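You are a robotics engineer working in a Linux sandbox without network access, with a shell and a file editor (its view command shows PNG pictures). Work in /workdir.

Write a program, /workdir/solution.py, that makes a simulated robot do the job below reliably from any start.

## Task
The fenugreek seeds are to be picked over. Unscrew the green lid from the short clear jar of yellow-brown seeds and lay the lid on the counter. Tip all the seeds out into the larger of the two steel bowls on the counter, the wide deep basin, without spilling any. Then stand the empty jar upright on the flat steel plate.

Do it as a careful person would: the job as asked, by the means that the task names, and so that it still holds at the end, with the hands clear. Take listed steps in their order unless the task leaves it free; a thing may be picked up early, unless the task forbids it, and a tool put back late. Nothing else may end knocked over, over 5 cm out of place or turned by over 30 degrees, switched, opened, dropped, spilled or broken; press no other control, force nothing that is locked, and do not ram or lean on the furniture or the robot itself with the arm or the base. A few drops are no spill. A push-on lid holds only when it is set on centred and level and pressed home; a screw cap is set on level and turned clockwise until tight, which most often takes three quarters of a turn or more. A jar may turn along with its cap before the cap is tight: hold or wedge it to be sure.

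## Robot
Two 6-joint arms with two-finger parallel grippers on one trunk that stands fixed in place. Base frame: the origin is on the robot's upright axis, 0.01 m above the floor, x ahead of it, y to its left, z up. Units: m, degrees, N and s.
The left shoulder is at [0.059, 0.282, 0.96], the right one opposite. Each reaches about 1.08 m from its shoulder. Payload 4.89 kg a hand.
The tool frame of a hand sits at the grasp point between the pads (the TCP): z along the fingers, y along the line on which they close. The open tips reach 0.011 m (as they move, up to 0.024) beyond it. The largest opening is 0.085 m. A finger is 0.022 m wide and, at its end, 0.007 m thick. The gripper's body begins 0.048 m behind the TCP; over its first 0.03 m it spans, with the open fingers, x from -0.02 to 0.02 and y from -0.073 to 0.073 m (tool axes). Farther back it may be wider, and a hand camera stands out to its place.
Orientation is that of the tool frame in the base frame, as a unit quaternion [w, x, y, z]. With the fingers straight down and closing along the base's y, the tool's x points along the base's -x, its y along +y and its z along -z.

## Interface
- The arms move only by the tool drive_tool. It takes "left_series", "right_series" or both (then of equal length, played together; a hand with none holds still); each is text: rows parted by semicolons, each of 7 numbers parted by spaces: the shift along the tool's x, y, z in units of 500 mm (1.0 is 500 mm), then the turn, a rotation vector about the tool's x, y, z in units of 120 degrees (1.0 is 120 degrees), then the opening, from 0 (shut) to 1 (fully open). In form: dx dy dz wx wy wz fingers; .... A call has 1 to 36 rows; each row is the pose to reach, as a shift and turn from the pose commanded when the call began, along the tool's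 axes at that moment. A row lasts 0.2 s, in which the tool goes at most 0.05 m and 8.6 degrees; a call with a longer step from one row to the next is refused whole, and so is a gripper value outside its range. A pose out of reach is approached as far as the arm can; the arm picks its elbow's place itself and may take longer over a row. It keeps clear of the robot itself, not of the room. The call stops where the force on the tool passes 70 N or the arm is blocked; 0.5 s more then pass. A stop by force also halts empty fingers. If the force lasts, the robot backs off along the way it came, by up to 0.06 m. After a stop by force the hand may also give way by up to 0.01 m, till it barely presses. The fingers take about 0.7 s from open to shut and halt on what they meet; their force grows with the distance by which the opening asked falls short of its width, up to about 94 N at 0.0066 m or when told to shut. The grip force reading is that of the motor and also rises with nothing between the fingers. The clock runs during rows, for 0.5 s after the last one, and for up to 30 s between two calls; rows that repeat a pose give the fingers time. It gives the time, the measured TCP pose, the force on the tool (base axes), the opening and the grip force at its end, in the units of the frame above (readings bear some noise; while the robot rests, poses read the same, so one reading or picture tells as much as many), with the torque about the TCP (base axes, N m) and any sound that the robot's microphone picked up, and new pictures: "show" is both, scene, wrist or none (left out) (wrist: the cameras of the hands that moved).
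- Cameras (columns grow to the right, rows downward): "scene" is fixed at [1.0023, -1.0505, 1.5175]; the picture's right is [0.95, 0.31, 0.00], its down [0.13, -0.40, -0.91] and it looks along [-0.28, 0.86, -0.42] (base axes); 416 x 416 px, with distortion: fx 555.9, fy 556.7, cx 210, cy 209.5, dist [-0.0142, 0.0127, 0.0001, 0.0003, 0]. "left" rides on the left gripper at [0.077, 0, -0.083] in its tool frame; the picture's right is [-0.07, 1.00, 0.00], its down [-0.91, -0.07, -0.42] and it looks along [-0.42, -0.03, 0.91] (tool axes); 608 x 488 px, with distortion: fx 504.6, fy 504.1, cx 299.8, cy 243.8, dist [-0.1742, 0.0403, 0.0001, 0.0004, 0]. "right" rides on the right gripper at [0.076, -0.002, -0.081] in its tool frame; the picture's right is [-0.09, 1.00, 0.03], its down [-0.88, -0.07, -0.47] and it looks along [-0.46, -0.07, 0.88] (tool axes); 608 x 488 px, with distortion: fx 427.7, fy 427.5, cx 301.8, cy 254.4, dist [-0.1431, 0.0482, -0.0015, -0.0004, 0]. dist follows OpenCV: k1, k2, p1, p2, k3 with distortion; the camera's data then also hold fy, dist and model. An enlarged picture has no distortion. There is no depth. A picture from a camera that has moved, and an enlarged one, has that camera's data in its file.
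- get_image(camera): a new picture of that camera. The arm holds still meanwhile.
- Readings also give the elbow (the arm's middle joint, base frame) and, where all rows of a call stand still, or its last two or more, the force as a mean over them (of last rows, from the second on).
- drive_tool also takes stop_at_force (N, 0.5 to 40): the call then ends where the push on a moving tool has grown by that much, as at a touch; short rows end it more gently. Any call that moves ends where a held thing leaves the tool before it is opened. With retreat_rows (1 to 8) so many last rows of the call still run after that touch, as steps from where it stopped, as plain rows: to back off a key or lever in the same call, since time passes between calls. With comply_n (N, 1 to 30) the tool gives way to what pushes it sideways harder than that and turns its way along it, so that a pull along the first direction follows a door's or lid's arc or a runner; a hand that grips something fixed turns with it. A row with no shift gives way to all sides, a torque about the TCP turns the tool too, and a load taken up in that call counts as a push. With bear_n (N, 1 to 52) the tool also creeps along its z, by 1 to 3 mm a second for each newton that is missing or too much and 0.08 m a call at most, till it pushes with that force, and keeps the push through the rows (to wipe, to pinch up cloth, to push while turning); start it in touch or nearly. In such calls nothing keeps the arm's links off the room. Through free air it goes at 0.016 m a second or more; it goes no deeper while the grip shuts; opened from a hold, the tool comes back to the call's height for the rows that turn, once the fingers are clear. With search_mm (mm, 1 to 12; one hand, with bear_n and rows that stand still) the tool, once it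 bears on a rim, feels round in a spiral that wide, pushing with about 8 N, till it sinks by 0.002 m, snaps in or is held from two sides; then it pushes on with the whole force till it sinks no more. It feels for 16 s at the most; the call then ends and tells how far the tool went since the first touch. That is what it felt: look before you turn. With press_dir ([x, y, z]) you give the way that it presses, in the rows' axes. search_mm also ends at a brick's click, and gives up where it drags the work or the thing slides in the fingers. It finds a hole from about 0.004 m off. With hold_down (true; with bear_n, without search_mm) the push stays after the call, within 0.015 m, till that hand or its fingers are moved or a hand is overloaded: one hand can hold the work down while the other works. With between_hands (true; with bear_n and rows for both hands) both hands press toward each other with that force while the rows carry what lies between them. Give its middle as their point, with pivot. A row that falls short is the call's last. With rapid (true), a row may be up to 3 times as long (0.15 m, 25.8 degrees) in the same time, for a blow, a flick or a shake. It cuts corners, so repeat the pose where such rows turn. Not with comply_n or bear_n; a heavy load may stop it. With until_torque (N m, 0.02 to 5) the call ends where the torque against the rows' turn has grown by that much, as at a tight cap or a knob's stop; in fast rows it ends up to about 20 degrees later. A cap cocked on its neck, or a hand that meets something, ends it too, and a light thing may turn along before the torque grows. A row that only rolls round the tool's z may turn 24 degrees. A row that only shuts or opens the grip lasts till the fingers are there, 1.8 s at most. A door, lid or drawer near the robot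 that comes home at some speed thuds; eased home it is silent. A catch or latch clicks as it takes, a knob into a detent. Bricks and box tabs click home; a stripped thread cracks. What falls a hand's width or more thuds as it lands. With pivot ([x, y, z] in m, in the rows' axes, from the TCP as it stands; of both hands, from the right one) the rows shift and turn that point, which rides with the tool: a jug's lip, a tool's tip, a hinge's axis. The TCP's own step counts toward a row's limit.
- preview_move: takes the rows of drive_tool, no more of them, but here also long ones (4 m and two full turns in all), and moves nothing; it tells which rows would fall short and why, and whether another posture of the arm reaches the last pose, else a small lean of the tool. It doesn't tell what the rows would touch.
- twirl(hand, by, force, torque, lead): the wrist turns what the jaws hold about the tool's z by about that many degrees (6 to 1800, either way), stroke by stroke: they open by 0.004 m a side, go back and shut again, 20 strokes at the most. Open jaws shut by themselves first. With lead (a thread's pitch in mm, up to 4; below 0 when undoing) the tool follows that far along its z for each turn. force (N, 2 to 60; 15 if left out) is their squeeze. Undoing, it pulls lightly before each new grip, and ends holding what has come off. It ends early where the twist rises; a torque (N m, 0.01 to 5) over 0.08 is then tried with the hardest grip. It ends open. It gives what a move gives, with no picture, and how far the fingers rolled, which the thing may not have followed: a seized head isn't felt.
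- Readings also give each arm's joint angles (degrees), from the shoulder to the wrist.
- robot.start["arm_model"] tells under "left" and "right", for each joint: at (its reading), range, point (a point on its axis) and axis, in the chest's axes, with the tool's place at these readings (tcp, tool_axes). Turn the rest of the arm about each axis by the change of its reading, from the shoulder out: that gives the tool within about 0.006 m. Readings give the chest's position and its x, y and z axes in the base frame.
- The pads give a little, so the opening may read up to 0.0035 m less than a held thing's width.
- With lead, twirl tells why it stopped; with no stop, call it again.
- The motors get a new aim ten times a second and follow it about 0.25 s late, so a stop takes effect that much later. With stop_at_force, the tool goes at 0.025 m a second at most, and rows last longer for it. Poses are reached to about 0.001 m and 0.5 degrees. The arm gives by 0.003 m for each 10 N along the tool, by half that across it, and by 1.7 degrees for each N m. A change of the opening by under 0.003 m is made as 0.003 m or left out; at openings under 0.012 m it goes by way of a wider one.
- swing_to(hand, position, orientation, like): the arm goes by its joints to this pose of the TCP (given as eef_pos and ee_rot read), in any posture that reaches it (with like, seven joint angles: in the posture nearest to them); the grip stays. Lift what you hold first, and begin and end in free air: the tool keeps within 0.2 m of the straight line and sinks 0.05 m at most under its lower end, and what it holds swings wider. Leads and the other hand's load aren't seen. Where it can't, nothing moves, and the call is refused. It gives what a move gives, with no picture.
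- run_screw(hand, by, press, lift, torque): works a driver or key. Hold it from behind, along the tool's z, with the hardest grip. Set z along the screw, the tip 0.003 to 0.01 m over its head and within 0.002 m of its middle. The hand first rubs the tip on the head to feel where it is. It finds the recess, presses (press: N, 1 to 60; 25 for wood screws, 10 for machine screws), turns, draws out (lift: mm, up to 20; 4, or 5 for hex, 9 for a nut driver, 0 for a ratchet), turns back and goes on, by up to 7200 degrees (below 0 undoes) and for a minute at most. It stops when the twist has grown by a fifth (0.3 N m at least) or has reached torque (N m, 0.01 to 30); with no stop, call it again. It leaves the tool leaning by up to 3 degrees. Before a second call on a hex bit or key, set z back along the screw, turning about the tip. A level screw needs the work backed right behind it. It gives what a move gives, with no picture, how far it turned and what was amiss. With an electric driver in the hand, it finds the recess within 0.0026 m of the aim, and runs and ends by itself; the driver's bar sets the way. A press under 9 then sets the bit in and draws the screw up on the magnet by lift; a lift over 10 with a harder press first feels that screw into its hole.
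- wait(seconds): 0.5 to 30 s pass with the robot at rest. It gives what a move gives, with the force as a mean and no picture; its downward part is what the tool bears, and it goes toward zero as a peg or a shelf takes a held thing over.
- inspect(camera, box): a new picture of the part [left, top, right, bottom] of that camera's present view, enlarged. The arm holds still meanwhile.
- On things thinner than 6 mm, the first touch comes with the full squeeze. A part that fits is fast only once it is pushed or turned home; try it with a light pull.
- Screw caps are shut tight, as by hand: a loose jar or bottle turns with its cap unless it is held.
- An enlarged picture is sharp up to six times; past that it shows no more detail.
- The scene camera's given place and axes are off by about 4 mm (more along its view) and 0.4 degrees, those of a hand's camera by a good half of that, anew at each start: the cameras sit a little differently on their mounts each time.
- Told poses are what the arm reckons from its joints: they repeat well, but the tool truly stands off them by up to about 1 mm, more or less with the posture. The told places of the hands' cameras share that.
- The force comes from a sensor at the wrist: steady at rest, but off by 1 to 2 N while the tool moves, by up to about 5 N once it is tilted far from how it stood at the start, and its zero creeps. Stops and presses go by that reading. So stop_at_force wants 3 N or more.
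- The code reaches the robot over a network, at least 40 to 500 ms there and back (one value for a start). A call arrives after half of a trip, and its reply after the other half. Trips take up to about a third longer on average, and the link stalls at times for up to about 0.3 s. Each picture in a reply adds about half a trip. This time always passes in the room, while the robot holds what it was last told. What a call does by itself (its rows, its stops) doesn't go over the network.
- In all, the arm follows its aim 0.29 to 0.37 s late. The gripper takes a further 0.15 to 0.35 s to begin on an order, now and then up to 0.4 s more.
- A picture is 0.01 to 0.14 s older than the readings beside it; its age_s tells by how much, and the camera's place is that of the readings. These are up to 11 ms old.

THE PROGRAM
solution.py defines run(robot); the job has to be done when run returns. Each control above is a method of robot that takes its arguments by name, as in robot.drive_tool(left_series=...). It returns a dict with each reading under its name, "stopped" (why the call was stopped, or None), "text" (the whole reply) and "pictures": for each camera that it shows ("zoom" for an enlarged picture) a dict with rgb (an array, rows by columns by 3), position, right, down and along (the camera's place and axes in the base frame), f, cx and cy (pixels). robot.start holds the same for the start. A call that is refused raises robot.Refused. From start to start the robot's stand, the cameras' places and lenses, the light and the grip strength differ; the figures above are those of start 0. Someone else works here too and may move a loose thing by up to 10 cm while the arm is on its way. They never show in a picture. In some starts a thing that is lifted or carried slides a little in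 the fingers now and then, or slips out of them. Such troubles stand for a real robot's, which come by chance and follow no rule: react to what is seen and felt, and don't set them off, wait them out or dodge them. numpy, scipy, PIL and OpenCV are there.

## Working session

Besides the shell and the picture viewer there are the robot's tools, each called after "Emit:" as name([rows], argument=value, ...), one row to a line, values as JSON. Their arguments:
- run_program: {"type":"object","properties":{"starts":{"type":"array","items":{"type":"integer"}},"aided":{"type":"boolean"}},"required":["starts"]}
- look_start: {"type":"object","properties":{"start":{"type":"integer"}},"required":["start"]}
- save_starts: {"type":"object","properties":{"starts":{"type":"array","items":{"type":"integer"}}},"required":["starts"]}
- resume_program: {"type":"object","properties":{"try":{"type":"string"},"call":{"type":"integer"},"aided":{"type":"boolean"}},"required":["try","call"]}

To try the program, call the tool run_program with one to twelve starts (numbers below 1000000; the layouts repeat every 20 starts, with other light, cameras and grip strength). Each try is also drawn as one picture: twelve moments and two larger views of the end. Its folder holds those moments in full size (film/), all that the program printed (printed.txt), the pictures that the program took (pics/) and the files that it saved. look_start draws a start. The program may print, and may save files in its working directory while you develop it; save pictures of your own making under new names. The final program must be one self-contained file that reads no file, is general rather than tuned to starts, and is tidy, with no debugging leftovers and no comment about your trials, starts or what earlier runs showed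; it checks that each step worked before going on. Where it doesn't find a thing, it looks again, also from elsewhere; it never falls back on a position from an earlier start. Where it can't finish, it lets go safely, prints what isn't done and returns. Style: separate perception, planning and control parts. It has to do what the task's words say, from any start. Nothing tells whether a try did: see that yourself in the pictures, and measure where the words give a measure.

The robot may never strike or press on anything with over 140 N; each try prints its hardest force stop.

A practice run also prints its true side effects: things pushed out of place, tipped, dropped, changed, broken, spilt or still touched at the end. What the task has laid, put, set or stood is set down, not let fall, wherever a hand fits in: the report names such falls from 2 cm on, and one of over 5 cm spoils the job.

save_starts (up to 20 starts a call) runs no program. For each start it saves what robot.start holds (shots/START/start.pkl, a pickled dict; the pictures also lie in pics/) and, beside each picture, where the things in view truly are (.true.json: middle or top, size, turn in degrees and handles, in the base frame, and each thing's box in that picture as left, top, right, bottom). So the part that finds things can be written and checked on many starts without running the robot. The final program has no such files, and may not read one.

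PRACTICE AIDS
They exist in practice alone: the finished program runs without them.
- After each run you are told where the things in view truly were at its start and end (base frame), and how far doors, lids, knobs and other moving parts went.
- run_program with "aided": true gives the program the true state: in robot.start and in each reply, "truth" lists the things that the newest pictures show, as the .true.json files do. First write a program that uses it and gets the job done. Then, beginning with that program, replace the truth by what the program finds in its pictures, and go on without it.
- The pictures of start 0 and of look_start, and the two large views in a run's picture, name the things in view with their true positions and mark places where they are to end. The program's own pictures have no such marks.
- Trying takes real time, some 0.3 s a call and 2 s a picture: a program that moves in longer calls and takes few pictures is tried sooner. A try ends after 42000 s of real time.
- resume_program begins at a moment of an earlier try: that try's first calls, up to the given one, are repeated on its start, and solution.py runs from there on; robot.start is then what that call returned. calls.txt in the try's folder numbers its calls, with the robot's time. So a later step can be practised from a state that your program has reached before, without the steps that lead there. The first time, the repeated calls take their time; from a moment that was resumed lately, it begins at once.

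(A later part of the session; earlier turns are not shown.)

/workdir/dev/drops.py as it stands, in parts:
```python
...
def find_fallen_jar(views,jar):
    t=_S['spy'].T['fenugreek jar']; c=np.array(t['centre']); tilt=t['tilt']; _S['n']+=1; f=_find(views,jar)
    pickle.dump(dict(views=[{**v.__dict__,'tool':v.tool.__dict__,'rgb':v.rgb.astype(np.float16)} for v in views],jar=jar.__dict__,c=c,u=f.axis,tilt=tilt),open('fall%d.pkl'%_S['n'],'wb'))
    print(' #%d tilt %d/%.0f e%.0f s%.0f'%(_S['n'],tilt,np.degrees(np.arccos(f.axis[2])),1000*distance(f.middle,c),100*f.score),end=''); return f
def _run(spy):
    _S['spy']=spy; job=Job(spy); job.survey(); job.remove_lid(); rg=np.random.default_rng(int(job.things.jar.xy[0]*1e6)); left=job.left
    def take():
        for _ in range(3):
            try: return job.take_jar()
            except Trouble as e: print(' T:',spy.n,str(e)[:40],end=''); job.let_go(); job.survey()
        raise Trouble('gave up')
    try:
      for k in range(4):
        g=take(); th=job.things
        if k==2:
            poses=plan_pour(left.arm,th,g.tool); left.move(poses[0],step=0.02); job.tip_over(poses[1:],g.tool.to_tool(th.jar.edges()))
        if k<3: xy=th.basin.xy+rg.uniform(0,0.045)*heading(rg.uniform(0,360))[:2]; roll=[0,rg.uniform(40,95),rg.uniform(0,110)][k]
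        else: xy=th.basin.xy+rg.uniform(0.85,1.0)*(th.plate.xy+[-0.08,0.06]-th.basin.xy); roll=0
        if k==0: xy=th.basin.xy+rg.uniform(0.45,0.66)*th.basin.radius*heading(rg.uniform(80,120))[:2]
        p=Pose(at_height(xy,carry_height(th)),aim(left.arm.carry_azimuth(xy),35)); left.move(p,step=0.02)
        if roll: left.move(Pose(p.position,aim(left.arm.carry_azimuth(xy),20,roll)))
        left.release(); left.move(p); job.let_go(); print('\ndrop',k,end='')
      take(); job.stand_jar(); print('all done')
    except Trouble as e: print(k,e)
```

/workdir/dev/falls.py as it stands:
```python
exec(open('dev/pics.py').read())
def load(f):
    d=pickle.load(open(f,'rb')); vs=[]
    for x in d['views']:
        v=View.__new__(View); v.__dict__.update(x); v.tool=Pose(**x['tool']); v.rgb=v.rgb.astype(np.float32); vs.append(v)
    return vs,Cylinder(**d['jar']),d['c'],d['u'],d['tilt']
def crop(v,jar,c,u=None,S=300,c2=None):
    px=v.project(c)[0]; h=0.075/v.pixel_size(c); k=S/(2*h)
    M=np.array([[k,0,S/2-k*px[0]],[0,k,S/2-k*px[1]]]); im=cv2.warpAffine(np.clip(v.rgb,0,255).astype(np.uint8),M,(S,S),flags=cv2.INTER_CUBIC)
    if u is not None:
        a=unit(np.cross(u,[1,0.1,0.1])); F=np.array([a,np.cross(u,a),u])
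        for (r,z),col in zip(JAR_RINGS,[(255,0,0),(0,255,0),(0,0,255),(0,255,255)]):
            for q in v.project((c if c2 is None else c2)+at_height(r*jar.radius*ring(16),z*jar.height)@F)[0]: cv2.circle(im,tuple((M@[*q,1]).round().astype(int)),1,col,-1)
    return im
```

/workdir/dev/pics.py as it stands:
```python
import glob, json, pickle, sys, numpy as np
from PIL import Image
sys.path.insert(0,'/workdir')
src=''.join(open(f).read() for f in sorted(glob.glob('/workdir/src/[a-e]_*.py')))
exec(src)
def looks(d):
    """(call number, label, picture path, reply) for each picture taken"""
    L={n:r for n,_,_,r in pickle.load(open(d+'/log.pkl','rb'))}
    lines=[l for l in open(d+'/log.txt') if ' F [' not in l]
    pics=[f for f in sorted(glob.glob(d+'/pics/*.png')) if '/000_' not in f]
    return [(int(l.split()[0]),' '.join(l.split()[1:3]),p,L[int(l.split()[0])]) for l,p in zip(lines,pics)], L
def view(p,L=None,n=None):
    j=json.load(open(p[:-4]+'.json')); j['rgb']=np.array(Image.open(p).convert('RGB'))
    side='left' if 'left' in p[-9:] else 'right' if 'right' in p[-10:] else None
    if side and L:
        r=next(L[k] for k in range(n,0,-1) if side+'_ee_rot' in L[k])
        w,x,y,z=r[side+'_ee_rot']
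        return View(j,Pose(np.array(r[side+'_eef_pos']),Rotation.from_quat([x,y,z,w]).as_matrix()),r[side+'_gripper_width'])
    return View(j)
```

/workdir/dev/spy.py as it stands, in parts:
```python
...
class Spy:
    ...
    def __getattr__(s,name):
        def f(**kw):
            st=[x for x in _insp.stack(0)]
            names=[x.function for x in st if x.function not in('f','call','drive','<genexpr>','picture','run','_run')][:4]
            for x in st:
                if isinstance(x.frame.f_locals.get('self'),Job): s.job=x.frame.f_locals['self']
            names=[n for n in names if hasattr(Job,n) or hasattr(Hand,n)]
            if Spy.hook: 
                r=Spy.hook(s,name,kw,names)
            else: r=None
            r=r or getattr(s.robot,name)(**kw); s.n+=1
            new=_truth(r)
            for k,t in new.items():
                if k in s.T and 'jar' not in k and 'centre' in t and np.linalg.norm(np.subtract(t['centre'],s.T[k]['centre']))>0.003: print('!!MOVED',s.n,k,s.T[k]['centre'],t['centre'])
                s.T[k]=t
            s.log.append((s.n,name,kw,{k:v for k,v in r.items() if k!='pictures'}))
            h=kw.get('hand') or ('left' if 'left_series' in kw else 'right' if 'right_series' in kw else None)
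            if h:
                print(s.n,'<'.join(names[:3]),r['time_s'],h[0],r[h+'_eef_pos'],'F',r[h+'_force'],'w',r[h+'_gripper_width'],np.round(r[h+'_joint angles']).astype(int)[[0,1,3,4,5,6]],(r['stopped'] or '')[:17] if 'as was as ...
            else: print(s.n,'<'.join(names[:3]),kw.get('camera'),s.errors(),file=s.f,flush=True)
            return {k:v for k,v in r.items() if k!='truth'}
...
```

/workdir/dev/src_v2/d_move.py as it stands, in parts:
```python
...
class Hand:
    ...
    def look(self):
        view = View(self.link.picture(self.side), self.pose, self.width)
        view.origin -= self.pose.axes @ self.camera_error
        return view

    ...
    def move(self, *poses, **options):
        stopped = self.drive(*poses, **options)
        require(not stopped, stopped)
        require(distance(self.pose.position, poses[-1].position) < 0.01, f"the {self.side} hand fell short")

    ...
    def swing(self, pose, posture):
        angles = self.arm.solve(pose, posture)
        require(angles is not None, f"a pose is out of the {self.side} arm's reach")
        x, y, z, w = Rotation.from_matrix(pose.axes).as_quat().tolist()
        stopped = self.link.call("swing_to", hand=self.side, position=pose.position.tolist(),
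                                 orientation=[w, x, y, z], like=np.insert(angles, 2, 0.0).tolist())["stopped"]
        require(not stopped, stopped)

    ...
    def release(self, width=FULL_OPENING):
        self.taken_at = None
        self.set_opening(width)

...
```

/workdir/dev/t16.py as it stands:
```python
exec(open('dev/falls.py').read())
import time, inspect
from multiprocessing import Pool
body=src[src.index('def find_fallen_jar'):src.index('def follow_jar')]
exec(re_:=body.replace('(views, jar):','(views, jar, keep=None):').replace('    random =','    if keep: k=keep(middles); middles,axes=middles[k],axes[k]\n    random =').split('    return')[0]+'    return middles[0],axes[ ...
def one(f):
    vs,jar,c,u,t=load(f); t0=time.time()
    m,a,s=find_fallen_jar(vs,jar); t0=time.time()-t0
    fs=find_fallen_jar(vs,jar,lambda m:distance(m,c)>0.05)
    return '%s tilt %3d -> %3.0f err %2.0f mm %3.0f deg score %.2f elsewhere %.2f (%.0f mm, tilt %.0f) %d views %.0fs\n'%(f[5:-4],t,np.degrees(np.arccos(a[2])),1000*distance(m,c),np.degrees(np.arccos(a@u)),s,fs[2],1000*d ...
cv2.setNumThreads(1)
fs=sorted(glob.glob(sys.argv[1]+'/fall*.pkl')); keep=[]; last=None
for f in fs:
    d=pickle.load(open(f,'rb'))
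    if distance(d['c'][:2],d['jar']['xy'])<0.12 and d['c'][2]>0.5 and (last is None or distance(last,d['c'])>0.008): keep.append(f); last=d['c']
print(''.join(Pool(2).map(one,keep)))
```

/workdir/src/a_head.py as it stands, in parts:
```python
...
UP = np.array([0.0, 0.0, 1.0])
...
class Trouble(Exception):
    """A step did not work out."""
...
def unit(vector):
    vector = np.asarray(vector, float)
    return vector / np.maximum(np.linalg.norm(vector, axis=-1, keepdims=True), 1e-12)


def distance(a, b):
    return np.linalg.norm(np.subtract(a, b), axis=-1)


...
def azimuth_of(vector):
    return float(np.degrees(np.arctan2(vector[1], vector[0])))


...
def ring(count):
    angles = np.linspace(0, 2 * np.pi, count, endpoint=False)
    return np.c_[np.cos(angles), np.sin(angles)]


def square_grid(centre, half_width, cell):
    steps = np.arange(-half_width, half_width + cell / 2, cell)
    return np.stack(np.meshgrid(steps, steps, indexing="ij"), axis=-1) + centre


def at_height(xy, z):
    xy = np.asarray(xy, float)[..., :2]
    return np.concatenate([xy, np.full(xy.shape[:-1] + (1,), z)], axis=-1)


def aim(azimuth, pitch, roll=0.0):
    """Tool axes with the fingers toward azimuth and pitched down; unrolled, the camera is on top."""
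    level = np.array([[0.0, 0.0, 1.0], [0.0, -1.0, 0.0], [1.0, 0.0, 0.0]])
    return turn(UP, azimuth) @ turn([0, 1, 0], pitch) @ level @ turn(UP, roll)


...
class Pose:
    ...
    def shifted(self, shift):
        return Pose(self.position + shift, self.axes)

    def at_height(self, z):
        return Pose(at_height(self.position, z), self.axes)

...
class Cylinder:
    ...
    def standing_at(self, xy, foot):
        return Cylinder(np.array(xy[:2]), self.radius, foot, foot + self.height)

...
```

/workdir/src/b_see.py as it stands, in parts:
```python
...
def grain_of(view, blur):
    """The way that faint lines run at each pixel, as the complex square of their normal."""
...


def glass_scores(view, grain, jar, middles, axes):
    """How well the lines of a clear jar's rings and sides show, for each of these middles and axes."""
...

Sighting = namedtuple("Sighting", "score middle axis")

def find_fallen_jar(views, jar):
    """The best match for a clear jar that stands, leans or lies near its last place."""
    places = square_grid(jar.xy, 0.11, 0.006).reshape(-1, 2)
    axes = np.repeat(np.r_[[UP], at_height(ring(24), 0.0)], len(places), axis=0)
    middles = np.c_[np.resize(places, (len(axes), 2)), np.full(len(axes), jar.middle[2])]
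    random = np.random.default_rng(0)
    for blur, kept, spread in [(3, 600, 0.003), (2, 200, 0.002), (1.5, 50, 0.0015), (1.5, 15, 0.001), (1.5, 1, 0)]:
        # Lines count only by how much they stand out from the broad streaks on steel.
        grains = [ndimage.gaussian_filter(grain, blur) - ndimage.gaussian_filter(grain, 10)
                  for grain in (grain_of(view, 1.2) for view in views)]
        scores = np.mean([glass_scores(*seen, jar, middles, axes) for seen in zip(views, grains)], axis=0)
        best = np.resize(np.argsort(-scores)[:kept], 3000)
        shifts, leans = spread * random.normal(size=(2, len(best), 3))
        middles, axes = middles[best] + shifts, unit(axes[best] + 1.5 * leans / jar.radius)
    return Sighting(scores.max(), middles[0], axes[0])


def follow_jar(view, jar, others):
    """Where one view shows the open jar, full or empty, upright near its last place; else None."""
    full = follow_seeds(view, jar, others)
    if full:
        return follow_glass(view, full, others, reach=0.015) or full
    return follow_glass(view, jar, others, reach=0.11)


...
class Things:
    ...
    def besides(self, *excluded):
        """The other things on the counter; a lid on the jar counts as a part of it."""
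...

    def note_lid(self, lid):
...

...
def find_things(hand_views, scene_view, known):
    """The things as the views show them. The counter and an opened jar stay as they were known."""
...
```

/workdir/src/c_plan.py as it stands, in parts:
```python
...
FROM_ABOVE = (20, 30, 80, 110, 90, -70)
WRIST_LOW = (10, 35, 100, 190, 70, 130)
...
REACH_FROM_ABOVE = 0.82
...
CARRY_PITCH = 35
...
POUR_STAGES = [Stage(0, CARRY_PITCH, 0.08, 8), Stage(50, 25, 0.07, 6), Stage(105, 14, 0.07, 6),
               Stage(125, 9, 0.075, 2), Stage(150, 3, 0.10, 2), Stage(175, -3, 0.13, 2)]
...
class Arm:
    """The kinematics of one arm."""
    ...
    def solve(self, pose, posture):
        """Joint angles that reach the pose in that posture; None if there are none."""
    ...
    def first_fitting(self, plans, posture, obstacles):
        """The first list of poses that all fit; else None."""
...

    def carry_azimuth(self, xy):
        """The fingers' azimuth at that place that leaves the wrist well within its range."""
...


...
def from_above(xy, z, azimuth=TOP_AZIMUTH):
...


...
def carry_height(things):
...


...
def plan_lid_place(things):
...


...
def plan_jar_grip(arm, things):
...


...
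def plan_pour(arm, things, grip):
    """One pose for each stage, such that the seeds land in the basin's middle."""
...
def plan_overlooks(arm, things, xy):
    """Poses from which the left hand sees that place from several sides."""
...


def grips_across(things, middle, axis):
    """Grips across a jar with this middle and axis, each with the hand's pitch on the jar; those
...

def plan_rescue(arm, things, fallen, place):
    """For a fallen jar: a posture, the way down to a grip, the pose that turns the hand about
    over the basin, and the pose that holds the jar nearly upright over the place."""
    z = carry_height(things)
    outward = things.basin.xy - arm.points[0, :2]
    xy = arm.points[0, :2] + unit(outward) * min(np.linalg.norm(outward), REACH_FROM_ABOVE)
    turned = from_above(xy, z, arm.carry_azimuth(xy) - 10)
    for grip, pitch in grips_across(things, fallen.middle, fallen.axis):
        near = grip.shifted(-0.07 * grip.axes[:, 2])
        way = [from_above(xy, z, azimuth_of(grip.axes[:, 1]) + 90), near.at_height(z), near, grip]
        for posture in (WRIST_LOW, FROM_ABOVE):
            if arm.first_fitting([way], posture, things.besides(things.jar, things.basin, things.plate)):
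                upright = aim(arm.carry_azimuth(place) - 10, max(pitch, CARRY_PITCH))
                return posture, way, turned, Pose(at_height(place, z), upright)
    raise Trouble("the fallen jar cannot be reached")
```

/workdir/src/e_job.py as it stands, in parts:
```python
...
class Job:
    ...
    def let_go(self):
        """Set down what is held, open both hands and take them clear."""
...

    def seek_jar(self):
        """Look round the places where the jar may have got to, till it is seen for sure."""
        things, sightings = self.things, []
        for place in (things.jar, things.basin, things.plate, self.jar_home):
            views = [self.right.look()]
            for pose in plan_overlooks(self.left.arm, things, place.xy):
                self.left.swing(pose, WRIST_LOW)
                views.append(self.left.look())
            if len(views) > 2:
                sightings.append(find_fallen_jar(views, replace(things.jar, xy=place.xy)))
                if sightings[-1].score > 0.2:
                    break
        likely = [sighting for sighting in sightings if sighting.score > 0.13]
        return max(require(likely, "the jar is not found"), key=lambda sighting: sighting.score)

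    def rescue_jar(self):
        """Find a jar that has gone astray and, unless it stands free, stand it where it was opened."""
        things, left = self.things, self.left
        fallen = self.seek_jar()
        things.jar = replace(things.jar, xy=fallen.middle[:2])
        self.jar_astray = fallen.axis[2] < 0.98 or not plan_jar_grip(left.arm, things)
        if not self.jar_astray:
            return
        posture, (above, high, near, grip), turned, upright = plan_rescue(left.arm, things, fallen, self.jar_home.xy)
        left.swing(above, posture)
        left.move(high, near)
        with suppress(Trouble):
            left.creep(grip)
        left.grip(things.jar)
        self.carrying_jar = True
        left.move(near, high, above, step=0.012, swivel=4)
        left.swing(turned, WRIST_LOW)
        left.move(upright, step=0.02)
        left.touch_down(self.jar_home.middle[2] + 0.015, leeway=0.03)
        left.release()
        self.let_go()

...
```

Emit:
run_program(starts=[5000,5202,5305,5408,5510,5101], aided=true)

```text
start 5000: the program ran to its end; ended at 629 s after 325 calls; force stops 0; side effects: fenugreek jar tipped; fenugreek jar was dropped, not set down; picture: runs/020_start5000/film.png
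truly, at the start (base frame, m): fenugreek jar middle [0.65, 0.099, 0.862], turned -89.0 degrees; steel basin middle [0.68, -0.11, 0.865], turned -89.0 degrees; steel plate middle [0.917, -0.023, 0.837], turned -89.0 degrees; jar lid middle [0.65, 0.099, 0.891], turned -89.0 degrees
truly, at the end (base frame, m): fenugreek jar middle [1.085, -0.184, 0.859], turned 165.0 degrees; steel basin middle [0.68, -0.11, 0.865], turned -89.0 degrees; steel plate middle [0.911, 0.044, 0.837], turned -89.0 degrees; jar lid middle [0.718, 0.226, 0.835], turned -164.0 degrees
truly, parts that move: top drawer unit drawer slides from 0 (shut) to 452 (open) mm: 0 at the start, 0 to 0 on the way, 0 at the end; kitchen scale tare button slides from 0 (shut) to 2 (open) mm: -0 at the start, -0 to -0 on the way, -0 at the end; second drawer unit drawer slides from 0 (shut) to 452 (open) mm: 0 at the start, 0 to 0 on the way, 0 at the end; right pot cupboard door turns from 0 (shut) to 94 (open) degrees: 0 at the start, 0 to 0 on the way, 0 at the end

drop 0 #1 tilt 0/4 e3 s26 #2 tilt 0/1 e2 s28
drop 1 #3 tilt 0/1 e2 s28 #4 tilt 0/3 e1 s27
drop 2 #5 tilt 90/83 e462 s12 #6 tilt 90/6 e457 s10 #7 tilt 90/91 e268 s14 #8 tilt 90/70 e534 s13!!MOVED 227 steel plate [0.917, -0.022, 0.837] [0.911, 0.044, 0.837]
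 T: 228 the left hand missed its grip #9 tilt 90/73 e263 s16 #10 tilt 90/8 e457 s11 #11 tilt 90/68 e319 s14 #12 tilt 90/81 e529 s12 T: 272 the left hand missed its grip #13 tilt 90/75 e269 s15 #14 tilt 90/83 e449 s10 #15 tilt 90/25 e318 s13 #16 tilt 90/81 e528 s12 T: 316 the left hand missed its grip3 gave up

start 5202: the program ran to its end; ended at 662 s after 339 calls; force stops 0; side effects: none; picture: runs/020_start5202/film.png
truly, at the start (base frame, m): fenugreek jar middle [0.623, 0.147, 0.949], turned -85.0 degrees; steel basin middle [0.672, -0.076, 0.953], turned -85.0 degrees; steel plate middle [0.921, 0.037, 0.922], turned -85.0 degrees
truly, at the end (base frame, m): fenugreek jar middle [0.916, 0.036, 0.954], turned 89.0 degrees; steel basin middle [0.673, -0.074, 0.953], turned -86.0 degrees; steel plate middle [0.921, 0.037, 0.922], turned -85.0 degrees; jar lid middle [0.693, 0.279, 0.921], turned -174.0 degrees; steel bowl middle [0.878, -0.195, 0.939], turned -35.0 degrees; top drawer unit drawer middle [0.724, -0.191, 0.783], slid to 0.0 (shut 0.0, open 0.489); steel tumbler middle [1.088, -0.227, 0.961], turned -101.0 degrees; saucepan middle [1.069, 0.383, 0.956], turned -85.0 degrees
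truly, parts that move: top drawer unit drawer slides from 0 (shut) to 489 (open) mm: 0 at the start, 0 to 0 on the way, 0 at the end; kitchen scale tare button slides from 0 (shut) to 2 (open) mm: -0 at the start, -0 to -0 on the way, -0 at the end; second drawer unit drawer slides from 0 (shut) to 489 (open) mm: 0 at the start, 0 to 0 on the way, 0 at the end
!!MOVED 75 steel basin [0.672, -0.076, 0.953] [0.671, -0.073, 0.953]

drop 0 #1 tilt 0/4 e4 s28 #2 tilt 0/3 e2 s26
drop 1 #3 tilt 90/94 e3 s22 #4 tilt 0/1 e2 s25
drop 2 #5 tilt 179/4 e4 s19 #6 tilt 179/6 e3 s19 #7 tilt 179/93 e404 s14 #8 tilt 179/58 e340 s13 #9 tilt 176/2 e14 s22
drop 3 #10 tilt 90/87 e192 s12 #11 tilt 90/96 e173 s11 #12 tilt 90/97 e317 s15 #13 tilt 90/90 e2 s27 #14 tilt 0/1 e0 s30all done

start 5305: the program ran to its end; ended at 599 s after 335 calls; force stops 0; side effects: fenugreek jar tipped; fenugreek jar was dropped, not set down; picture: runs/020_start5305/film.png
truly, at the start (base frame, m): fenugreek jar middle [0.696, 0.164, 0.99], turned -85.0 degrees; steel basin middle [0.748, -0.07, 0.993], turned -85.0 degrees; steel plate middle [1.009, 0.049, 0.961], turned -85.0 degrees; jar lid middle [0.696, 0.164, 1.023], turned -85.0 degrees
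truly, at the end (base frame, m): fenugreek jar middle [0.801, 0.074, 0.986], turned 70.0 degrees; steel basin middle [0.749, -0.07, 0.993], turned -85.0 degrees; steel plate middle [1.009, 0.049, 0.961], turned -85.0 degrees; jar lid middle [0.762, 0.292, 0.959], turned -115.0 degrees
truly, parts that move: top drawer unit drawer slides from 0 (shut) to 513 (open) mm: 0 at the start, 0 to 0 on the way, 0 at the end; second drawer unit drawer slides from 0 (shut) to 513 (open) mm: 0 at the start, 0 to 0 on the way, 0 at the end

drop 0 #1 tilt 0/3 e3 s24 #2 tilt 0/2 e2 s25
drop 1 #3 tilt 0/2 e1 s24 #4 tilt 0/1 e3 s28
drop 2 #5 tilt 179/3 e3 s16 #6 tilt 180/8 e3 s15 #7 tilt 180/89 e367 s13 #8 tilt 180/103 e310 s11 #9 tilt 180/4 e3 s20
drop 3 #10 tilt 90/88 e123 s13 #11 tilt 90/92 e114 s11 #12 tilt 90/89 e336 s15 #13 tilt 90/88 e1 s24 T: 292 the fallen jar cannot be reached #14 tilt 90/88 e1 s23 T: 309 the fallen jar cannot be reached #15 tilt 90/90 e1 s23 T: 326 the fallen jar cannot be reached3 gave up

start 5408: the program ran to its end; ended at 631 s after 351 calls; force stops 0; side effects: fenugreek jar was dropped, not set down; picture: runs/020_start5408/film.png
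truly, at the start (base frame, m): fenugreek jar middle [0.703, 0.117, 0.848], turned -88.0 degrees; steel basin middle [0.74, -0.087, 0.851], turned -88.0 degrees; steel plate middle [0.97, 0.007, 0.823], turned -88.0 degrees; jar lid middle [0.703, 0.117, 0.877], turned -88.0 degrees
truly, at the end (base frame, m): fenugreek jar middle [0.964, 0.008, 0.852], turned -19.0 degrees; steel basin middle [0.755, -0.08, 0.851], turned -88.0 degrees; steel plate middle [0.97, 0.007, 0.823], turned -87.0 degrees; jar lid middle [0.772, 0.246, 0.822], turned -165.0 degrees; steel bowl middle [0.931, -0.241, 0.839], turned -115.0 degrees; top drawer unit drawer middle [0.783, -0.193, 0.697], slid to 0.0 (shut 0.0, open 0.444); saucepan middle [1.115, 0.316, 0.854], turned -88.0 degrees; steel tumbler middle [1.057, -0.273, 0.859], turned -31.0 degrees
truly, parts that move: top drawer unit drawer slides from 0 (shut) to 444 (open) mm: 0 at the start, 0 to 0 on the way, 0 at the end; right pot cupboard door turns from 0 (shut) to 94 (open) degrees: 0 at the start, 0 to 0 on the way, 0 at the end; second drawer unit drawer slides from 0 (shut) to 444 (open) mm: 0 at the start, 0 to 0 on the way, 0 at the end; third drawer unit drawer slides from 0 (shut) to 444 (open) mm: 0 at the start, 0 to 0 on the way, 0 at the end; spray button slides from 0 (shut) to 6 (open) mm: -0 at the start, -0 to -0 on the way, -0 at the end
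!!MOVED 75 steel basin [0.74, -0.087, 0.851] [0.738, -0.081, 0.851]

drop 0 #1 tilt 0/1 e2 s30 #2 tilt 0/3 e1 s29!!MOVED 125 steel basin [0.738, -0.081, 0.851] [0.744, -0.082, 0.851]

drop 1 #3 tilt 90/90 e3 s21!!MOVED 143 steel basin [0.745, -0.083, 0.851] [0.753, -0.081, 0.851]
!!MOVED 144 steel basin [0.753, -0.081, 0.851] [0.768, -0.082, 0.851]
 T: 144 the left hand missed its grip!!MOVED 145 steel basin [0.768, -0.082, 0.851] [0.756, -0.08, 0.851]
 #4 tilt 90/90 e2 s19 #5 tilt 90/94 e1 s20 #6 tilt 90/111 e295 s15 #7 tilt 90/60 e329 s12 #8 tilt 0/2 e1 s30
drop 2 #9 tilt 90/87 e277 s12 #10 tilt 90/67 e233 s11 #11 tilt 90/87 e2 s28 #12 tilt 0/1 e1 s38
drop 3 #13 tilt 90/88 e3 s22 #14 tilt 0/1 e1 s33all done

start 5510: the program ran to its end; ended at 623 s after 345 calls; force stops 0; side effects: strainer was pushed out of place; fenugreek jar was dropped, not set down; picture: runs/020_start5510/film.png
truly, at the start (base frame, m): fenugreek jar middle [0.675, -0.012, 0.955], turned -96.0 degrees; steel basin middle [0.681, -0.243, 0.958], turned -96.0 degrees; steel plate middle [0.95, -0.178, 0.927], turned -96.0 degrees
truly, at the end (base frame, m): fenugreek jar middle [0.724, -0.559, 0.955], turned 150.0 degrees; steel basin middle [0.681, -0.242, 0.958], turned -96.0 degrees; steel plate middle [0.95, -0.178, 0.927], turned -96.0 degrees
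truly, parts that move: top drawer unit drawer slides from 0 (shut) to 494 (open) mm: 0 at the start, 0 to 0 on the way, 0 at the end; kitchen scale tare button slides from 0 (shut) to 2 (open) mm: -0 at the start, -0 to -0 on the way, -0 at the end; second drawer unit drawer slides from 0 (shut) to 494 (open) mm: 0 at the start, 0 to 0 on the way, 0 at the end

drop 0 #1 tilt 0/4 e3 s30 #2 tilt 0/2 e4 s26
drop 1 #3 tilt 64/98 e28 s14 #4 tilt 64/8 e22 s16 #5 tilt 64/65 e316 s12 #6 tilt 90/91 e5 s24 #7 tilt 0/1 e3 s26!!MOVED 225 strainer [0.815, -0.584, 0.938] [0.814, -0.593, 0.937]
!!MOVED 226 strainer [0.814, -0.593, 0.937] [0.822, -0.596, 0.938]

drop 2 #8 tilt 0/94 e417 s10 #9 tilt 0/83 e268 s11 #10 tilt 0/60 e636 s12 T: 257 the jar is not found #11 tilt 0/91 e347 s11 #12 tilt 0/88 e360 s13 #13 tilt 0/67 e640 s13 T: 297 the left hand missed its grip #14 tilt 0/3 e678 s16 #15 tilt 0/84 e222 s11 #16 tilt 0/71 e640 s12 T: 338 the jar is not seen standing upright3 gave up

start 5101: the program ran to its end; ended at 788 s after 371 calls; force stops 0; side effects: fenugreek jar tipped; spare bowl was pushed out of place; fenugreek jar was dropped, not set down; picture: runs/020_start5101/film.png
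truly, at the start (base frame, m): fenugreek jar middle [0.683, 0.078, 0.885], turned -93.0 degrees; steel basin middle [0.701, -0.136, 0.888], turned -93.0 degrees; steel plate middle [0.948, -0.061, 0.86], turned -93.0 degrees
truly, at the end (base frame, m): fenugreek jar middle [0.79, 0.038, 0.882], turned -106.0 degrees; steel basin middle [0.759, -0.077, 0.888], turned -61.0 degrees; steel plate middle [0.948, -0.061, 0.86], turned -93.0 degrees; jar lid middle [0.752, 0.205, 0.858], turned -154.0 degrees
truly, parts that move: top drawer unit drawer slides from 0 (shut) to 460 (open) mm: 0 at the start, 0 to 0 on the way, 0 at the end; kitchen scale tare button slides from 0 (shut) to 2 (open) mm: -0 at the start, -0 to -0 on the way, -0 at the end; second drawer unit drawer slides from 0 (shut) to 460 (open) mm: 0 at the start, 0 to 0 on the way, 0 at the end

drop 0 #1 tilt 0/1 e3 s30 #2 tilt 0/4 e1 s28
drop 1 #3 tilt 178/6 e4 s21 #4 tilt 180/4 e8 s23 T: 168 the jar is not where it was
drop 2 #5 tilt 180/5 e6 s21 #6 tilt 180/8 e3 s23
drop 3 #7 tilt 90/88 e3 s20 #8 tilt 90/92 e84 s11 #9 tilt 90/96 e272 s15 #10 tilt 90/87 e3 s25!!MOVED 286 steel basin [0.702, -0.135, 0.888] [0.718, -0.111, 0.888]
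!!MOVED 287 steel basin [0.718, -0.111, 0.888] [0.735, -0.114, 0.891]
!!MOVED 288 steel basin [0.735, -0.114, 0.891] [0.648, -0.23, 0.99]
 T: 288 the left hand fell short!!MOVED 289 steel basin [0.648, -0.23, 0.99] [0.735, -0.115, 0.983]
!!MOVED 290 steel basin [0.735, -0.115, 0.983] [0.735, -0.114, 0.912]
!!MOVED 291 steel basin [0.735, -0.114, 0.912] [0.735, -0.116, 0.901]
!!MOVED 293 steel basin [0.735, -0.116, 0.901] [0.737, -0.101, 0.888]
 #11 tilt 90/89 e3 s22!!MOVED 314 steel basin [0.737, -0.101, 0.888] [0.748, -0.079, 0.888]
!!MOVED 315 steel basin [0.748, -0.079, 0.888] [0.752, -0.081, 0.895]
!!MOVED 316 steel basin [0.752, -0.081, 0.895] [0.748, -0.091, 0.888]
 T: 316 the left hand has lost what it held #12 tilt 90/82 e19 s10 #13 tilt 90/81 e96 s10 #14 tilt 90/90 e313 s14 #15 tilt 90/88 e2 s24!!MOVED 361 steel basin [0.748, -0.091, 0.888] [0.75, -0.084, 0.888]
!!MOVED 362 steel basin [0.75, -0.084, 0.888] [0.756, -0.079, 0.897]
 T: 362 the left hand missed its grip!!MOVED 363 steel basin [0.756, -0.079, 0.897] [0.759, -0.077, 0.888]
3 gave up
```

```bash
cd /workdir && python - <<'EOF'
p='src/b_see.py'; s=open(p).read()
s=s.replace('''    axes = np.repeat(np.r_[[UP], at_height(ring(24), 0.0)], len(places), axis=0)
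''','''    axes = unit(np.r_[[UP, -UP], at_height(ring(24), 0.0), at_height(ring(16), 0.8)]).repeat(len(places), axis=0)
''')
open(p,'w').write(s)
p='dev/t16.py'; s=open(p).read()
s=s.replace("if keep: k=keep(middles)","if keep: k=keep(middles,axes)").replace("fs=find_fallen_jar(vs,jar,lambda m:distance(m,c)>0.05)","fs=find_fallen_jar(vs,jar,lambda M,A:(distance(M,m)<0.012)&(A@a<-0.9))")
s=s.replace("'%s tilt %3d -> %3.0f err %2.0f mm %3.0f deg score %.2f elsewhere %.2f (%.0f mm, tilt %.0f) %d views %.0fs\\n'%(f[5:-4],t,np.degrees(np.arccos(a[2])),1000*distance(m,c),np.degrees(np.arccos(a@u)),s,fs[2],1000*distance(fs[0],c),np.degrees(np.arccos(fs[1][2])),len(vs),t0)","'%s %d>%.0f e%.0f s%.0f/%.0f; '%(f[14:-4].replace('fall',''),t,np.degrees(np.arccos(a[2])),1000*distance(m,c),100*s,100*fs[2])")
open(p,'w').write(s)
EOF
time python dev/t16.py 'runs/020*'
```

```text
multiprocessing.pool.RemoteTraceback: 
"""
Traceback (most recent call last):
  File "/workdir/dev/t16.py", line 9, in one
    fs=find_fallen_jar(vs,jar,lambda M,A:(distance(M,m)<0.012)&(A@a<-0.9))
  File "<string>", line 15, in find_fallen_jar
IndexError: index 0 is out of bounds for axis 0 with size 0
"""

The above exception was the direct cause of the following exception:

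Traceback (most recent call last):
  File "/workdir/dev/t16.py", line 16, in <module>
    print(''.join(Pool(2).map(one,keep)))
                  ~~~~~~~~~~~^^^^^^^^^^
IndexError: index 0 is out of bounds for axis 0 with size 0

real	3m14.825s
user	5m7.775s
sys	0m47.700s
```

```bash
cd /workdir && sed -i 's/(distance(M,m)<0.012)&(A@a<-0.9)/(distance(M[:,:2],m[:2])<0.03)\&(A@a<(A@a).min()+0.05)/; s/<0.12 and d/<0.10 and d/' dev/t16.py && time python dev/t16.py 'runs/020*'
```

```text
5000/1 0>4 e5 s26/22; 5000/2 0>1 e3 s27/20; 5000/3 0>2 e2 s28/27; 5000/4 0>4 e2 s27/20; 5101/1 0>2 e3 s30/28; 5101/11 90>89 e2 s22/20; 5101/2 0>2 e1 s28/23; 5101/3 178>178 e2 s28/21; 5101/4 180>178 e1 s30/23; 5101/5 180>178 e1 s29/21; 5101/6 180>178 e3 s30/23; 5101/7 90>90 e2 s20/16; 5202/1 0>178 e11 s28/28; 5202/13 90>91 e2 s27/18; 5202/14 0>0 e1 s30/21; 5202/2 0>2 e1 s26/22; 5202/3 90>95 e3 s22/21; 5202/4 0>1 e3 s25/20; 5202/5 179>178 e3 s25/19; 5202/9 176>178 e2 s30/22; 5305/14 90>88 e1 s23/18; 5305/2 0>2 e1 s26/19; 5305/3 0>1 e2 s23/22; 5305/4 0>1 e2 s28/18; 5305/5 179>179 e0 s27/16; 5305/9 180>178 e1 s29/20; 5408/1 0>1 e1 s30/28; 5408/11 90>87 e1 s28/26; 5408/12 0>0 e1 s38/25; 5408/13 90>89 e2 s22/19; 5408/14 0>1 e1 s33/20; 5408/2 0>3 e1 s29/23; 5408/3 90>91 e2 s22/17; 5408/8 0>2 e1 s29/19; 5510/1 0>5 e3 s30/28; 5510/2 0>2 e2 s26/20; 5510/3 64>16 e30 s15/12; 5510/6 90>91 e4 s24/17; 5510/7 0>2 e4 s26/18; 
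real	3m4.106s
user	5m5.410s
sys	0m47.527s
```

```bash
cd /workdir && python - <<'EOF'
p='src/b_see.py'; s=open(p).read()
a,b=s.index('Sighting = namedtuple'),s.index('def follow_jar')
s=s[:a]+'''def upside_down(axis):
    return axis[..., 2] < -0.7


def find_fallen_jar(views, jar):
    """The middle and axis of a clear jar that stands or lies near its last place; else None."""
    places = square_grid(jar.xy, 0.11, 0.006).reshape(-1, 2)
    axes = np.r_[[UP, -UP], at_height(ring(24), 0.0)].repeat(len(places), axis=0)
    middles = at_height(np.resize(places, (len(axes), 2)), jar.middle[2])
    grains, random = [grain_of(view, 1.2) for view in views], np.random.default_rng(0)
    for blur, kept, spread in [(3, 600, 0.003), (2, 200, 0.002), (1.5, 50, 0.0015), (1.5, 15, 0.001), (1.5, 1, 0)]:
        # Steel shows broad streaks, which are taken off, and mirrors a jar upside down.
        scores = -0.03 * upside_down(axes)
        for view, grain in zip(views, grains):
            lines = ndimage.gaussian_filter(grain, blur) - ndimage.gaussian_filter(grain, 10)
            scores += glass_scores(view, lines, jar, middles, axes) / len(views)
        best = np.resize(np.argsort(-scores)[:kept], 3000)
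        shifts, leans = spread * random.normal(size=(2, len(best), 3))
        middles, axes = middles[best] + shifts, unit(axes[best] + 1.5 * leans / jar.radius)
    return (middles[0], axes[0]) if len(views) > 2 and scores.max() > 0.175 else None


'''+s[b:]
open(p,'w').write(s)

p='src/c_plan.py'; s=open(p).read()
s=s[:s.index('def plan_rescue')]+'''def plan_rescue(arm, things, middle, axis, place):
    """For a fallen jar: a posture, the way down to a grip, a pose that turns the hand about over the
    basin, and one from which the jar settles upright at the place (or on its side, if upside down)."""
    basin, z = things.basin, carry_height(things)
    in_basin = distance(middle[:2], basin.xy) < basin.radius
    obstacles = things.besides(things.jar, things.plate, basin if in_basin else None)
    outward = basin.xy - arm.points[0, :2]
    xy = arm.points[0, :2] + unit(outward) * min(np.linalg.norm(outward), REACH_FROM_ABOVE)
    turned = from_above(xy, z, arm.carry_azimuth(xy) - 10)
    for grip, pitch in grips_across(things, middle, -axis if upside_down(axis) else axis):
        near = grip.shifted(-0.07 * grip.axes[:, 2])
        way = [from_above(xy, z, azimuth_of(grip.axes[:, 1]) + 90), near.at_height(z), near, grip]
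        settling = aim(arm.carry_azimuth(place) - 10, CARRY_PITCH if upside_down(axis) else max(pitch, CARRY_PITCH))
        for posture in (WRIST_LOW, FROM_ABOVE):
            if arm.first_fitting([way], posture, obstacles):
                return posture, way, turned, Pose(at_height(place, z), settling)
    raise Trouble("the fallen jar cannot be reached")


'''
open(p,'w').write(s)

p='src/e_job.py'; s=open(p).read()
a,b=s.index('    def seek_jar'),s.index('        left.swing(above, posture)')
s=s[:a]+'''    def seek_jar(self):
        """The jar's middle and axis, from a look round each of the places where it may have got to."""
        things = self.things
        for place in (things.jar, things.basin, things.plate, self.jar_home):
            views = [self.right.look()]
            for pose in plan_overlooks(self.left.arm, things, place.xy):
                self.left.swing(pose, WRIST_LOW)
                views.append(self.left.look())
            found = find_fallen_jar(views, replace(things.jar, xy=place.xy))
            if found:
                return found
        raise Trouble("the jar is not found")

    def rescue_jar(self):
        """Find a jar that has gone astray and, unless it stands free, bring it to where it was opened."""
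        things, left, home = self.things, self.left, self.jar_home
        middle, axis = self.seek_jar()
        things.jar = replace(things.jar, xy=middle[:2])
        self.jar_astray = axis[2] < 0.98 or not plan_jar_grip(left.arm, things)
        if not self.jar_astray:
            return
        posture, (above, high, near, grip), turned, settling = plan_rescue(left.arm, things, middle, axis, home.xy)
'''+s[b:]
s=s.replace("left.move(upright, step=0.02)","left.move(settling, step=0.02)").replace("self.jar_home.middle[2] + 0.015","home.middle[2] + 0.015")
open(p,'w').write(s)

p='dev/drops.py'; s=open(p).read()
s=s.replace("u=f.axis","u=f and f[1]").replace("""    print(' #%d tilt %d/%.0f e%.0f s%.0f'%(_S['n'],tilt,np.degrees(np.arccos(f.axis[2])),1000*distance(f.middle,c),100*f.score),end=''); return f""",
"""    print(' %d/%.0f e%.0f'%(tilt,np.degrees(np.arccos(f[1][2])),1000*distance(f[0],c)) if f else ' none(%.0f)'%(1000*distance(jar.xy,c[:2])),end=''); return f""")
a,b=s.index('      for k in range(4)'),s.index('      take(); job.stand_jar')
s=s[:a]+'''      for k in range(3):
        g=take(); th=job.things
        poses=plan_pour(left.arm,th,g.tool); left.move(poses[0],step=0.02)
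        n=[rg.integers(1,4),rg.integers(3,6),rg.integers(0,3)][k]
        for p,st in zip(poses[1:n+1],POUR_STAGES[1:]): left.move(p,swivel=st.swivel)
        left.release(left.width+0.004); left.move(*poses[:n+1][::-1]); job.let_go(); print('\\ndrop',k,n,end='')
'''+s[b:]
open(p,'w').write(s)
p='dev/spy.py'; s=open(p).read()
s=s.replace(">0.003: print('!!MOVED',s.n,k,s.T[k]['centre'],t['centre'])",">0.012: print('!!MOVED',s.n,k,end='')")
open(p,'w').write(s)
EOF
dev/build.sh dev/spy.py dev/drops.py
```

```text
1409 solution.py
```

Emit:
run_program(starts=[6003,6107,6211,6316], aided=true)

```text
start 6003: the program ran to its end; ended at 412 s after 195 calls; force stops 0; side effects: fenugreek jar was dropped, not set down; picture: runs/021_start6003/film.png
truly, at the start (base frame, m): fenugreek jar middle [0.729, 0.035, 0.842], turned -96.0 degrees; steel basin middle [0.736, -0.171, 0.845], turned -96.0 degrees; steel plate middle [0.975, -0.111, 0.818], turned -96.0 degrees; jar lid middle [0.729, 0.035, 0.871], turned -96.0 degrees
truly, at the end (base frame, m): fenugreek jar middle [0.846, -0.13, 0.842], turned -123.0 degrees; steel basin middle [0.736, -0.171, 0.845], turned -96.0 degrees; steel plate middle [0.978, -0.11, 0.818], turned -96.0 degrees
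truly, parts that move: top drawer unit drawer slides from 0 (shut) to 440 (open) mm: 0 at the start, 0 to 0 on the way, 0 at the end; kitchen scale tare button slides from 0 (shut) to 2 (open) mm: -0 at the start, -0 to -0 on the way, -0 at the end; right pot cupboard door turns from 0 (shut) to 94 (open) degrees: 0 at the start, 0 to 0 on the way, 0 at the end; second drawer unit drawer slides from 0 (shut) to 440 (open) mm: 0 at the start, 0 to 0 on the way, 0 at the end

drop 0 1 none(119) none(117) none(131) none(202) T: 110 the jar is not found none(119) none(117) none(135) none(202) T: 148 the jar is not found none(119) none(118) none(134) none(202) T: 186 the jar is not found1 gave up

start 6107: the program ran to its end; ended at 374 s after 171 calls; force stops 0; side effects: fenugreek jar tipped; picture: runs/021_start6107/film.png
truly, at the start (base frame, m): fenugreek jar middle [0.648, 0.169, 0.898], turned -86.0 degrees; steel basin middle [0.693, -0.043, 0.902], turned -86.0 degrees; steel plate middle [0.93, 0.062, 0.873], turned -86.0 degrees; jar lid middle [0.648, 0.169, 0.929], turned -86.0 degrees
truly, at the end (base frame, m): fenugreek jar middle [0.635, 0.165, 0.896], turned -124.0 degrees; steel basin middle [0.694, -0.044, 0.902], turned -86.0 degrees; steel plate middle [0.93, 0.062, 0.873], turned -86.0 degrees; jar lid middle [0.715, 0.296, 0.871], turned -117.0 degrees
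truly, parts that move: top drawer unit drawer slides from 0 (shut) to 463 (open) mm: 0 at the start, 0 to 0 on the way, 0 at the end; second drawer unit drawer slides from 0 (shut) to 463 (open) mm: 0 at the start, 0 to 0 on the way, 0 at the end; kitchen scale tare button slides from 0 (shut) to 2 (open) mm: -0 at the start, -0 to -0 on the way, -0 at the end

drop 0 3 175/177 e2 90/91 e2 T: 124 the fallen jar cannot be reached 90/91 e2 T: 143 the fallen jar cannot be reached 90/91 e2 T: 162 the fallen jar cannot be reached1 gave up

start 6211: the program ran to its end; ended at 508 s after 273 calls; force stops 0; side effects: fenugreek jar tipped; fenugreek jar was dropped, not set down; picture: runs/021_start6211/film.png
truly, at the start (base frame, m): fenugreek jar middle [0.597, 0.207, 0.953], turned -83.0 degrees; steel basin middle [0.655, -0.018, 0.957], turned -83.0 degrees; steel plate middle [0.904, 0.106, 0.926], turned -83.0 degrees; jar lid middle [0.597, 0.207, 0.986], turned -83.0 degrees
truly, at the end (base frame, m): fenugreek jar middle [0.515, -0.078, 0.953], turned -152.0 degrees; steel basin middle [0.657, -0.011, 0.957], turned -83.0 degrees; steel plate middle [0.904, 0.106, 0.926], turned -83.0 degrees; jar lid middle [0.668, 0.336, 0.924], turned -123.0 degrees
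truly, parts that move: top drawer unit drawer slides from 0 (shut) to 497 (open) mm: 0 at the start, 0 to 0 on the way, 0 at the end; second drawer unit drawer slides from 0 (shut) to 497 (open) mm: 0 at the start, 0 to 0 on the way, 0 at the end; kitchen scale tare button slides from 0 (shut) to 2 (open) mm: -0 at the start, -0 to -0 on the way, -0 at the end

drop 0 1 0/3 e1 0/3 e2
drop 1 4 none(149) none(150) none(423) none(296) T: 176 the jar is not found none(149) none(153) none(423) none(296) T: 220 the jar is not found none(149) none(153) none(423) none(296) T: 264 the jar is not found2 gave up

start 6316: the program ran to its end; ended at 399 s after 215 calls; force stops 0; side effects: fenugreek jar was dropped, not set down; picture: runs/021_start6316/film.png
truly, at the start (base frame, m): fenugreek jar middle [0.711, 0.189, 0.851], turned -86.0 degrees; steel basin middle [0.753, -0.015, 0.854], turned -86.0 degrees; steel plate middle [0.98, 0.085, 0.827], turned -86.0 degrees
truly, at the end (base frame, m): fenugreek jar middle [0.935, -0.069, 0.851], turned 133.0 degrees; steel basin middle [0.753, -0.015, 0.854], turned -86.0 degrees; steel plate middle [0.98, 0.085, 0.827], turned -86.0 degrees
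truly, parts that move: top drawer unit drawer slides from 0 (shut) to 445 (open) mm: 0 at the start, 0 to 0 on the way, 0 at the end; kitchen scale tare button slides from 0 (shut) to 2 (open) mm: -0 at the start, -0 to -0 on the way, -0 at the end; right pot cupboard door turns from 0 (shut) to 94 (open) degrees: 0 at the start, 0 to 0 on the way, 0 at the end; second drawer unit drawer slides from 0 (shut) to 445 (open) mm: 0 at the start, 0 to 0 on the way, 0 at the end

drop 0 2 none(193) none(189) none(161) none(342) T: 122 the jar is not found none(193) none(189) none(162) none(342) T: 164 the jar is not found none(193) none(189) none(162) none(342) T: 206 the jar is not found1 gave up
```

```bash
cd /workdir && for s in 6003 6316 6211; do grep -n -B2 -A5 "set_opening<release " runs/021_start$s/log.txt | cut -c1-170 | tail -8; done; cat dev/m.py
```

```text
74-74 move 177.7 l [0.7326, -0.1677, 0.957] F [-0.6, 0.4, 0.5] w 0.0609 [ 28  47  80 180  75 169] 
75-75 move 180.5 l [0.7986, -0.146, 0.9472] F [-0.9, -0.2, 0.8] w 0.0609 [ 24  55  73 192  69 120] 
76:76 set_opening<release 182.3 l [0.7986, -0.146, 0.9468] F [-1.0, -0.6, 0.6] w 0.0651 [ 24  55  73 192  69 120] 
77-77 move 185.0 l [0.7335, -0.1679, 0.9567] F [-0.3, -0.2, 0.8] w 0.0651 [ 29  47  80 180  76 169] 
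78-78 set_opening<release<let_go 186.7 l [0.7334, -0.1679, 0.9569] F [-0.3, -0.3, 0.7] w 0.0852 [ 29  47  80 180  76 170] 
79-79 withdraw<let_go 188.9 l [0.6885, -0.1203, 1.0024] F [-0.3, -0.8, 0.4] w 0.0852 [ 27  36  92 182  74 168] 
80-80 withdraw<let_go 190.4 l [0.6498, -0.0879, 1.0101] F [-0.2, -1.2, 0.1] w 0.0852 [ 26  30 102 185  73 168] 
81-81 set_opening<release<let_go 191.7 r [0.5458, -0.3208, 1.0794] F [-2.1, -0.7, 1.6] w 0.0852 [-30  -2 112 -29 -35 -44] 
82-82 move 171.1 l [0.8114, 0.0198, 0.9597] F [0.4, 1.6, -1.5] w 0.0608 [ 13  46  90 199  68 119] 
83-83 move 174.0 l [0.8161, 0.0055, 0.9589] F [0.6, 2.0, -1.7] w 0.0608 [ 14  52  87 215  68  69] 
84:84 set_opening<release 175.8 l [0.8161, 0.0053, 0.9593] F [0.3, 2.0, -1.5] w 0.0651 [ 14  52  87 215  68  69] 
85-85 move 179.8 l [0.7501, -0.012, 0.9689] F [0.9, 1.6, -1.9] w 0.0651 [ 18  37  96 187  75 169] 
86-86 set_opening<release<let_go 181.2 l [0.75, -0.0122, 0.9689] F [0.8, 1.6, -1.8] w 0.085 [ 18  37  96 187  75 168] 
87-87 withdraw<let_go 183.2 l [0.6976, 0.0267, 1.0149] F [0.7, 1.2, -1.7] w 0.085 [ 16  26 106 186  73 167] 
88-88 withdraw<let_go 184.5 l [0.655, 0.0538, 1.0181] F [0.7, 1.6, -1.5] w 0.085 [ 14  21 115 189  72 166] 
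89-89 set_opening<release<let_go 185.5 r [0.5624, -0.1644, 1.0888] F [-2.8, 3.6, 1.0] w 0.085 [  0  -1 106 -15 -59 -17] 
134-134 move 277.4 l [0.7059, -0.0095, 1.0759] F [2.9, 0.3, 1.1] w 0.0672 [ 16  35 103 219  66  51] 
135-135 move 280.9 l [0.6816, -0.0189, 1.1005] F [3.0, -0.3, 1.1] w 0.0672 [ 18  35 105 226  68  29] 
136:136 set_opening<release 282.3 l [0.6816, -0.0189, 1.1004] F [2.9, -0.3, 1.1] w 0.072 [ 18  35 105 226  68  29] 
137-137 move 287.8 l [0.6502, -0.0157, 1.0806] F [2.4, -0.6, 1.2] w 0.072 [ 21  19 106 178  74 168] 
138-138 set_opening<release<let_go 289.4 l [0.6502, -0.0158, 1.0806] F [2.2, -0.7, 1.5] w 0.0848 [ 21  19 106 178  74 168] 
139-139 withdraw<let_go 291.5 l [0.6004, 0.0264, 1.1267] F [1.9, -0.8, 1.4] w 0.0848 [ 18   7 113 173  72 167] 
140-140 withdraw<let_go 292.7 l [0.5591, 0.0557, 1.1267] F [2.9, -0.1, 1.3] w 0.0848 [ 16   0 121 173  70 165] 
141-141 set_opening<release<let_go 293.7 r [0.4626, -0.1684, 1.1846] F [0.9, -2.0, 4.4] w 0.0853 [ -2 -16 105 -32 -58 -18] 
import sys,glob
from PIL import Image, ImageDraw
# usage: m.py out cols width files...
out,cols,W=sys.argv[1],int(sys.argv[2]),int(sys.argv[3]); fs=sys.argv[4:]
ims=[Image.open(f).convert('RGB') for f in fs]
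ims=[im.resize((int(im.width*k),int(im.height*k)),Image.LANCZOS) for im in ims for k in [min(W/im.width,W*0.81/im.height)]]
H=max(i.height for i in ims)
M=Image.new('RGB',(W*cols,H*((len(ims)+cols-1)//cols)))
for i,im in enumerate(ims):
    ImageDraw.Draw(im).text((2,2),fs[i].replace('runs/','').replace('/pics',''),fill=(255,255,0))
    M.paste(im,(i%cols*W,i//cols*H))
M.save(out)
```

```bash
cd /workdir && cat > dev/t18.py <<'EOF'
exec(open('dev/falls.py').read())
np.set_printoptions(suppress=True,precision=2,linewidth=250)
d='runs/021_start6107'; b,L=looks(d); P={n:p for n,l,p,r in b}
v=[view(P[n],L,n) for n in (3,4,5)]; th=find_things(v[:2],v[2],None)
arm=Arm(pickle.load(open('shots/7/start.pkl','rb')),'left'); home=th.jar
th.note_lid(th.lid.standing_at(plan_lid_place(th),th.counter))
vs,jar,c,u,t=load(d+'/fall2.pkl'); print(c,u,th.counter,jar,azimuth_of(u))
G=grips_across(th,c,u); print(len(G))
for g,p in G[:4]:
    print(p,g.axes[:,2],[arm.solve(g,po) for po in (WRIST_LOW,FROM_ABOVE)])
for az in range(0,360,10): print(az,[ (lambda s: None if s is None else int(s[-1]))(arm.solve(from_above(c,c[2],az),po)) for po in (WRIST_LOW,FROM_ABOVE)],end=';')
EOF
python dev/t18.py
```

```text
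[0.64 0.17 0.9 ] [ 0.83 -0.56 -0.02] 0.8622288403472327 Cylinder(xy=array([0.65, 0.17]), radius=np.float64(0.03249517938082188), foot=np.float64(0.8629), top=np.float64(0.9329603691419495)) -33.93438781456645
109
20 [-0.31  0.19 -0.93] [array([ 14.06,  35.66,  76.08,  91.19,  96.17, 161.08]), None]
20 [-0.27  0.26 -0.93] [array([ 15.61,  35.31,  77.05,  93.03, 100.13, 164.06]), None]
20 [-0.36  0.12 -0.93] [array([ 12.53,  36.16,  75.04,  89.12,  92.32, 158.07]), None]
30 [-0.44  0.28 -0.85] [array([ 15.12,  42.07,  65.35,  77.14,  98.79, 163.3 ]), None]
0 [None, -168];10 [None, -158];20 [None, -148];30 [None, -138];40 [None, -128];50 [None, -118];60 [None, -108];70 [None, -98];80 [None, -88];90 [None, -78];100 [None, -68];110 [-58, -58];120 [-48, -48];130 [-38, -38];140 [-28, -28];150 [-18, -18];160 [-8, -8];170 [1, 1];180 [11, 11];190 [21, 21];200 [31, 31];210 [41, 41];220 [51, 51];230 [61, 61];240 [71, 71];250 [81, 81];260 [91, 91];270 [101, None];280 [111, None];290 [121, None];300 [131, None];310 [141, None];320 [151, None];330 [161, None];340 [None, None];350 [None, None];
```

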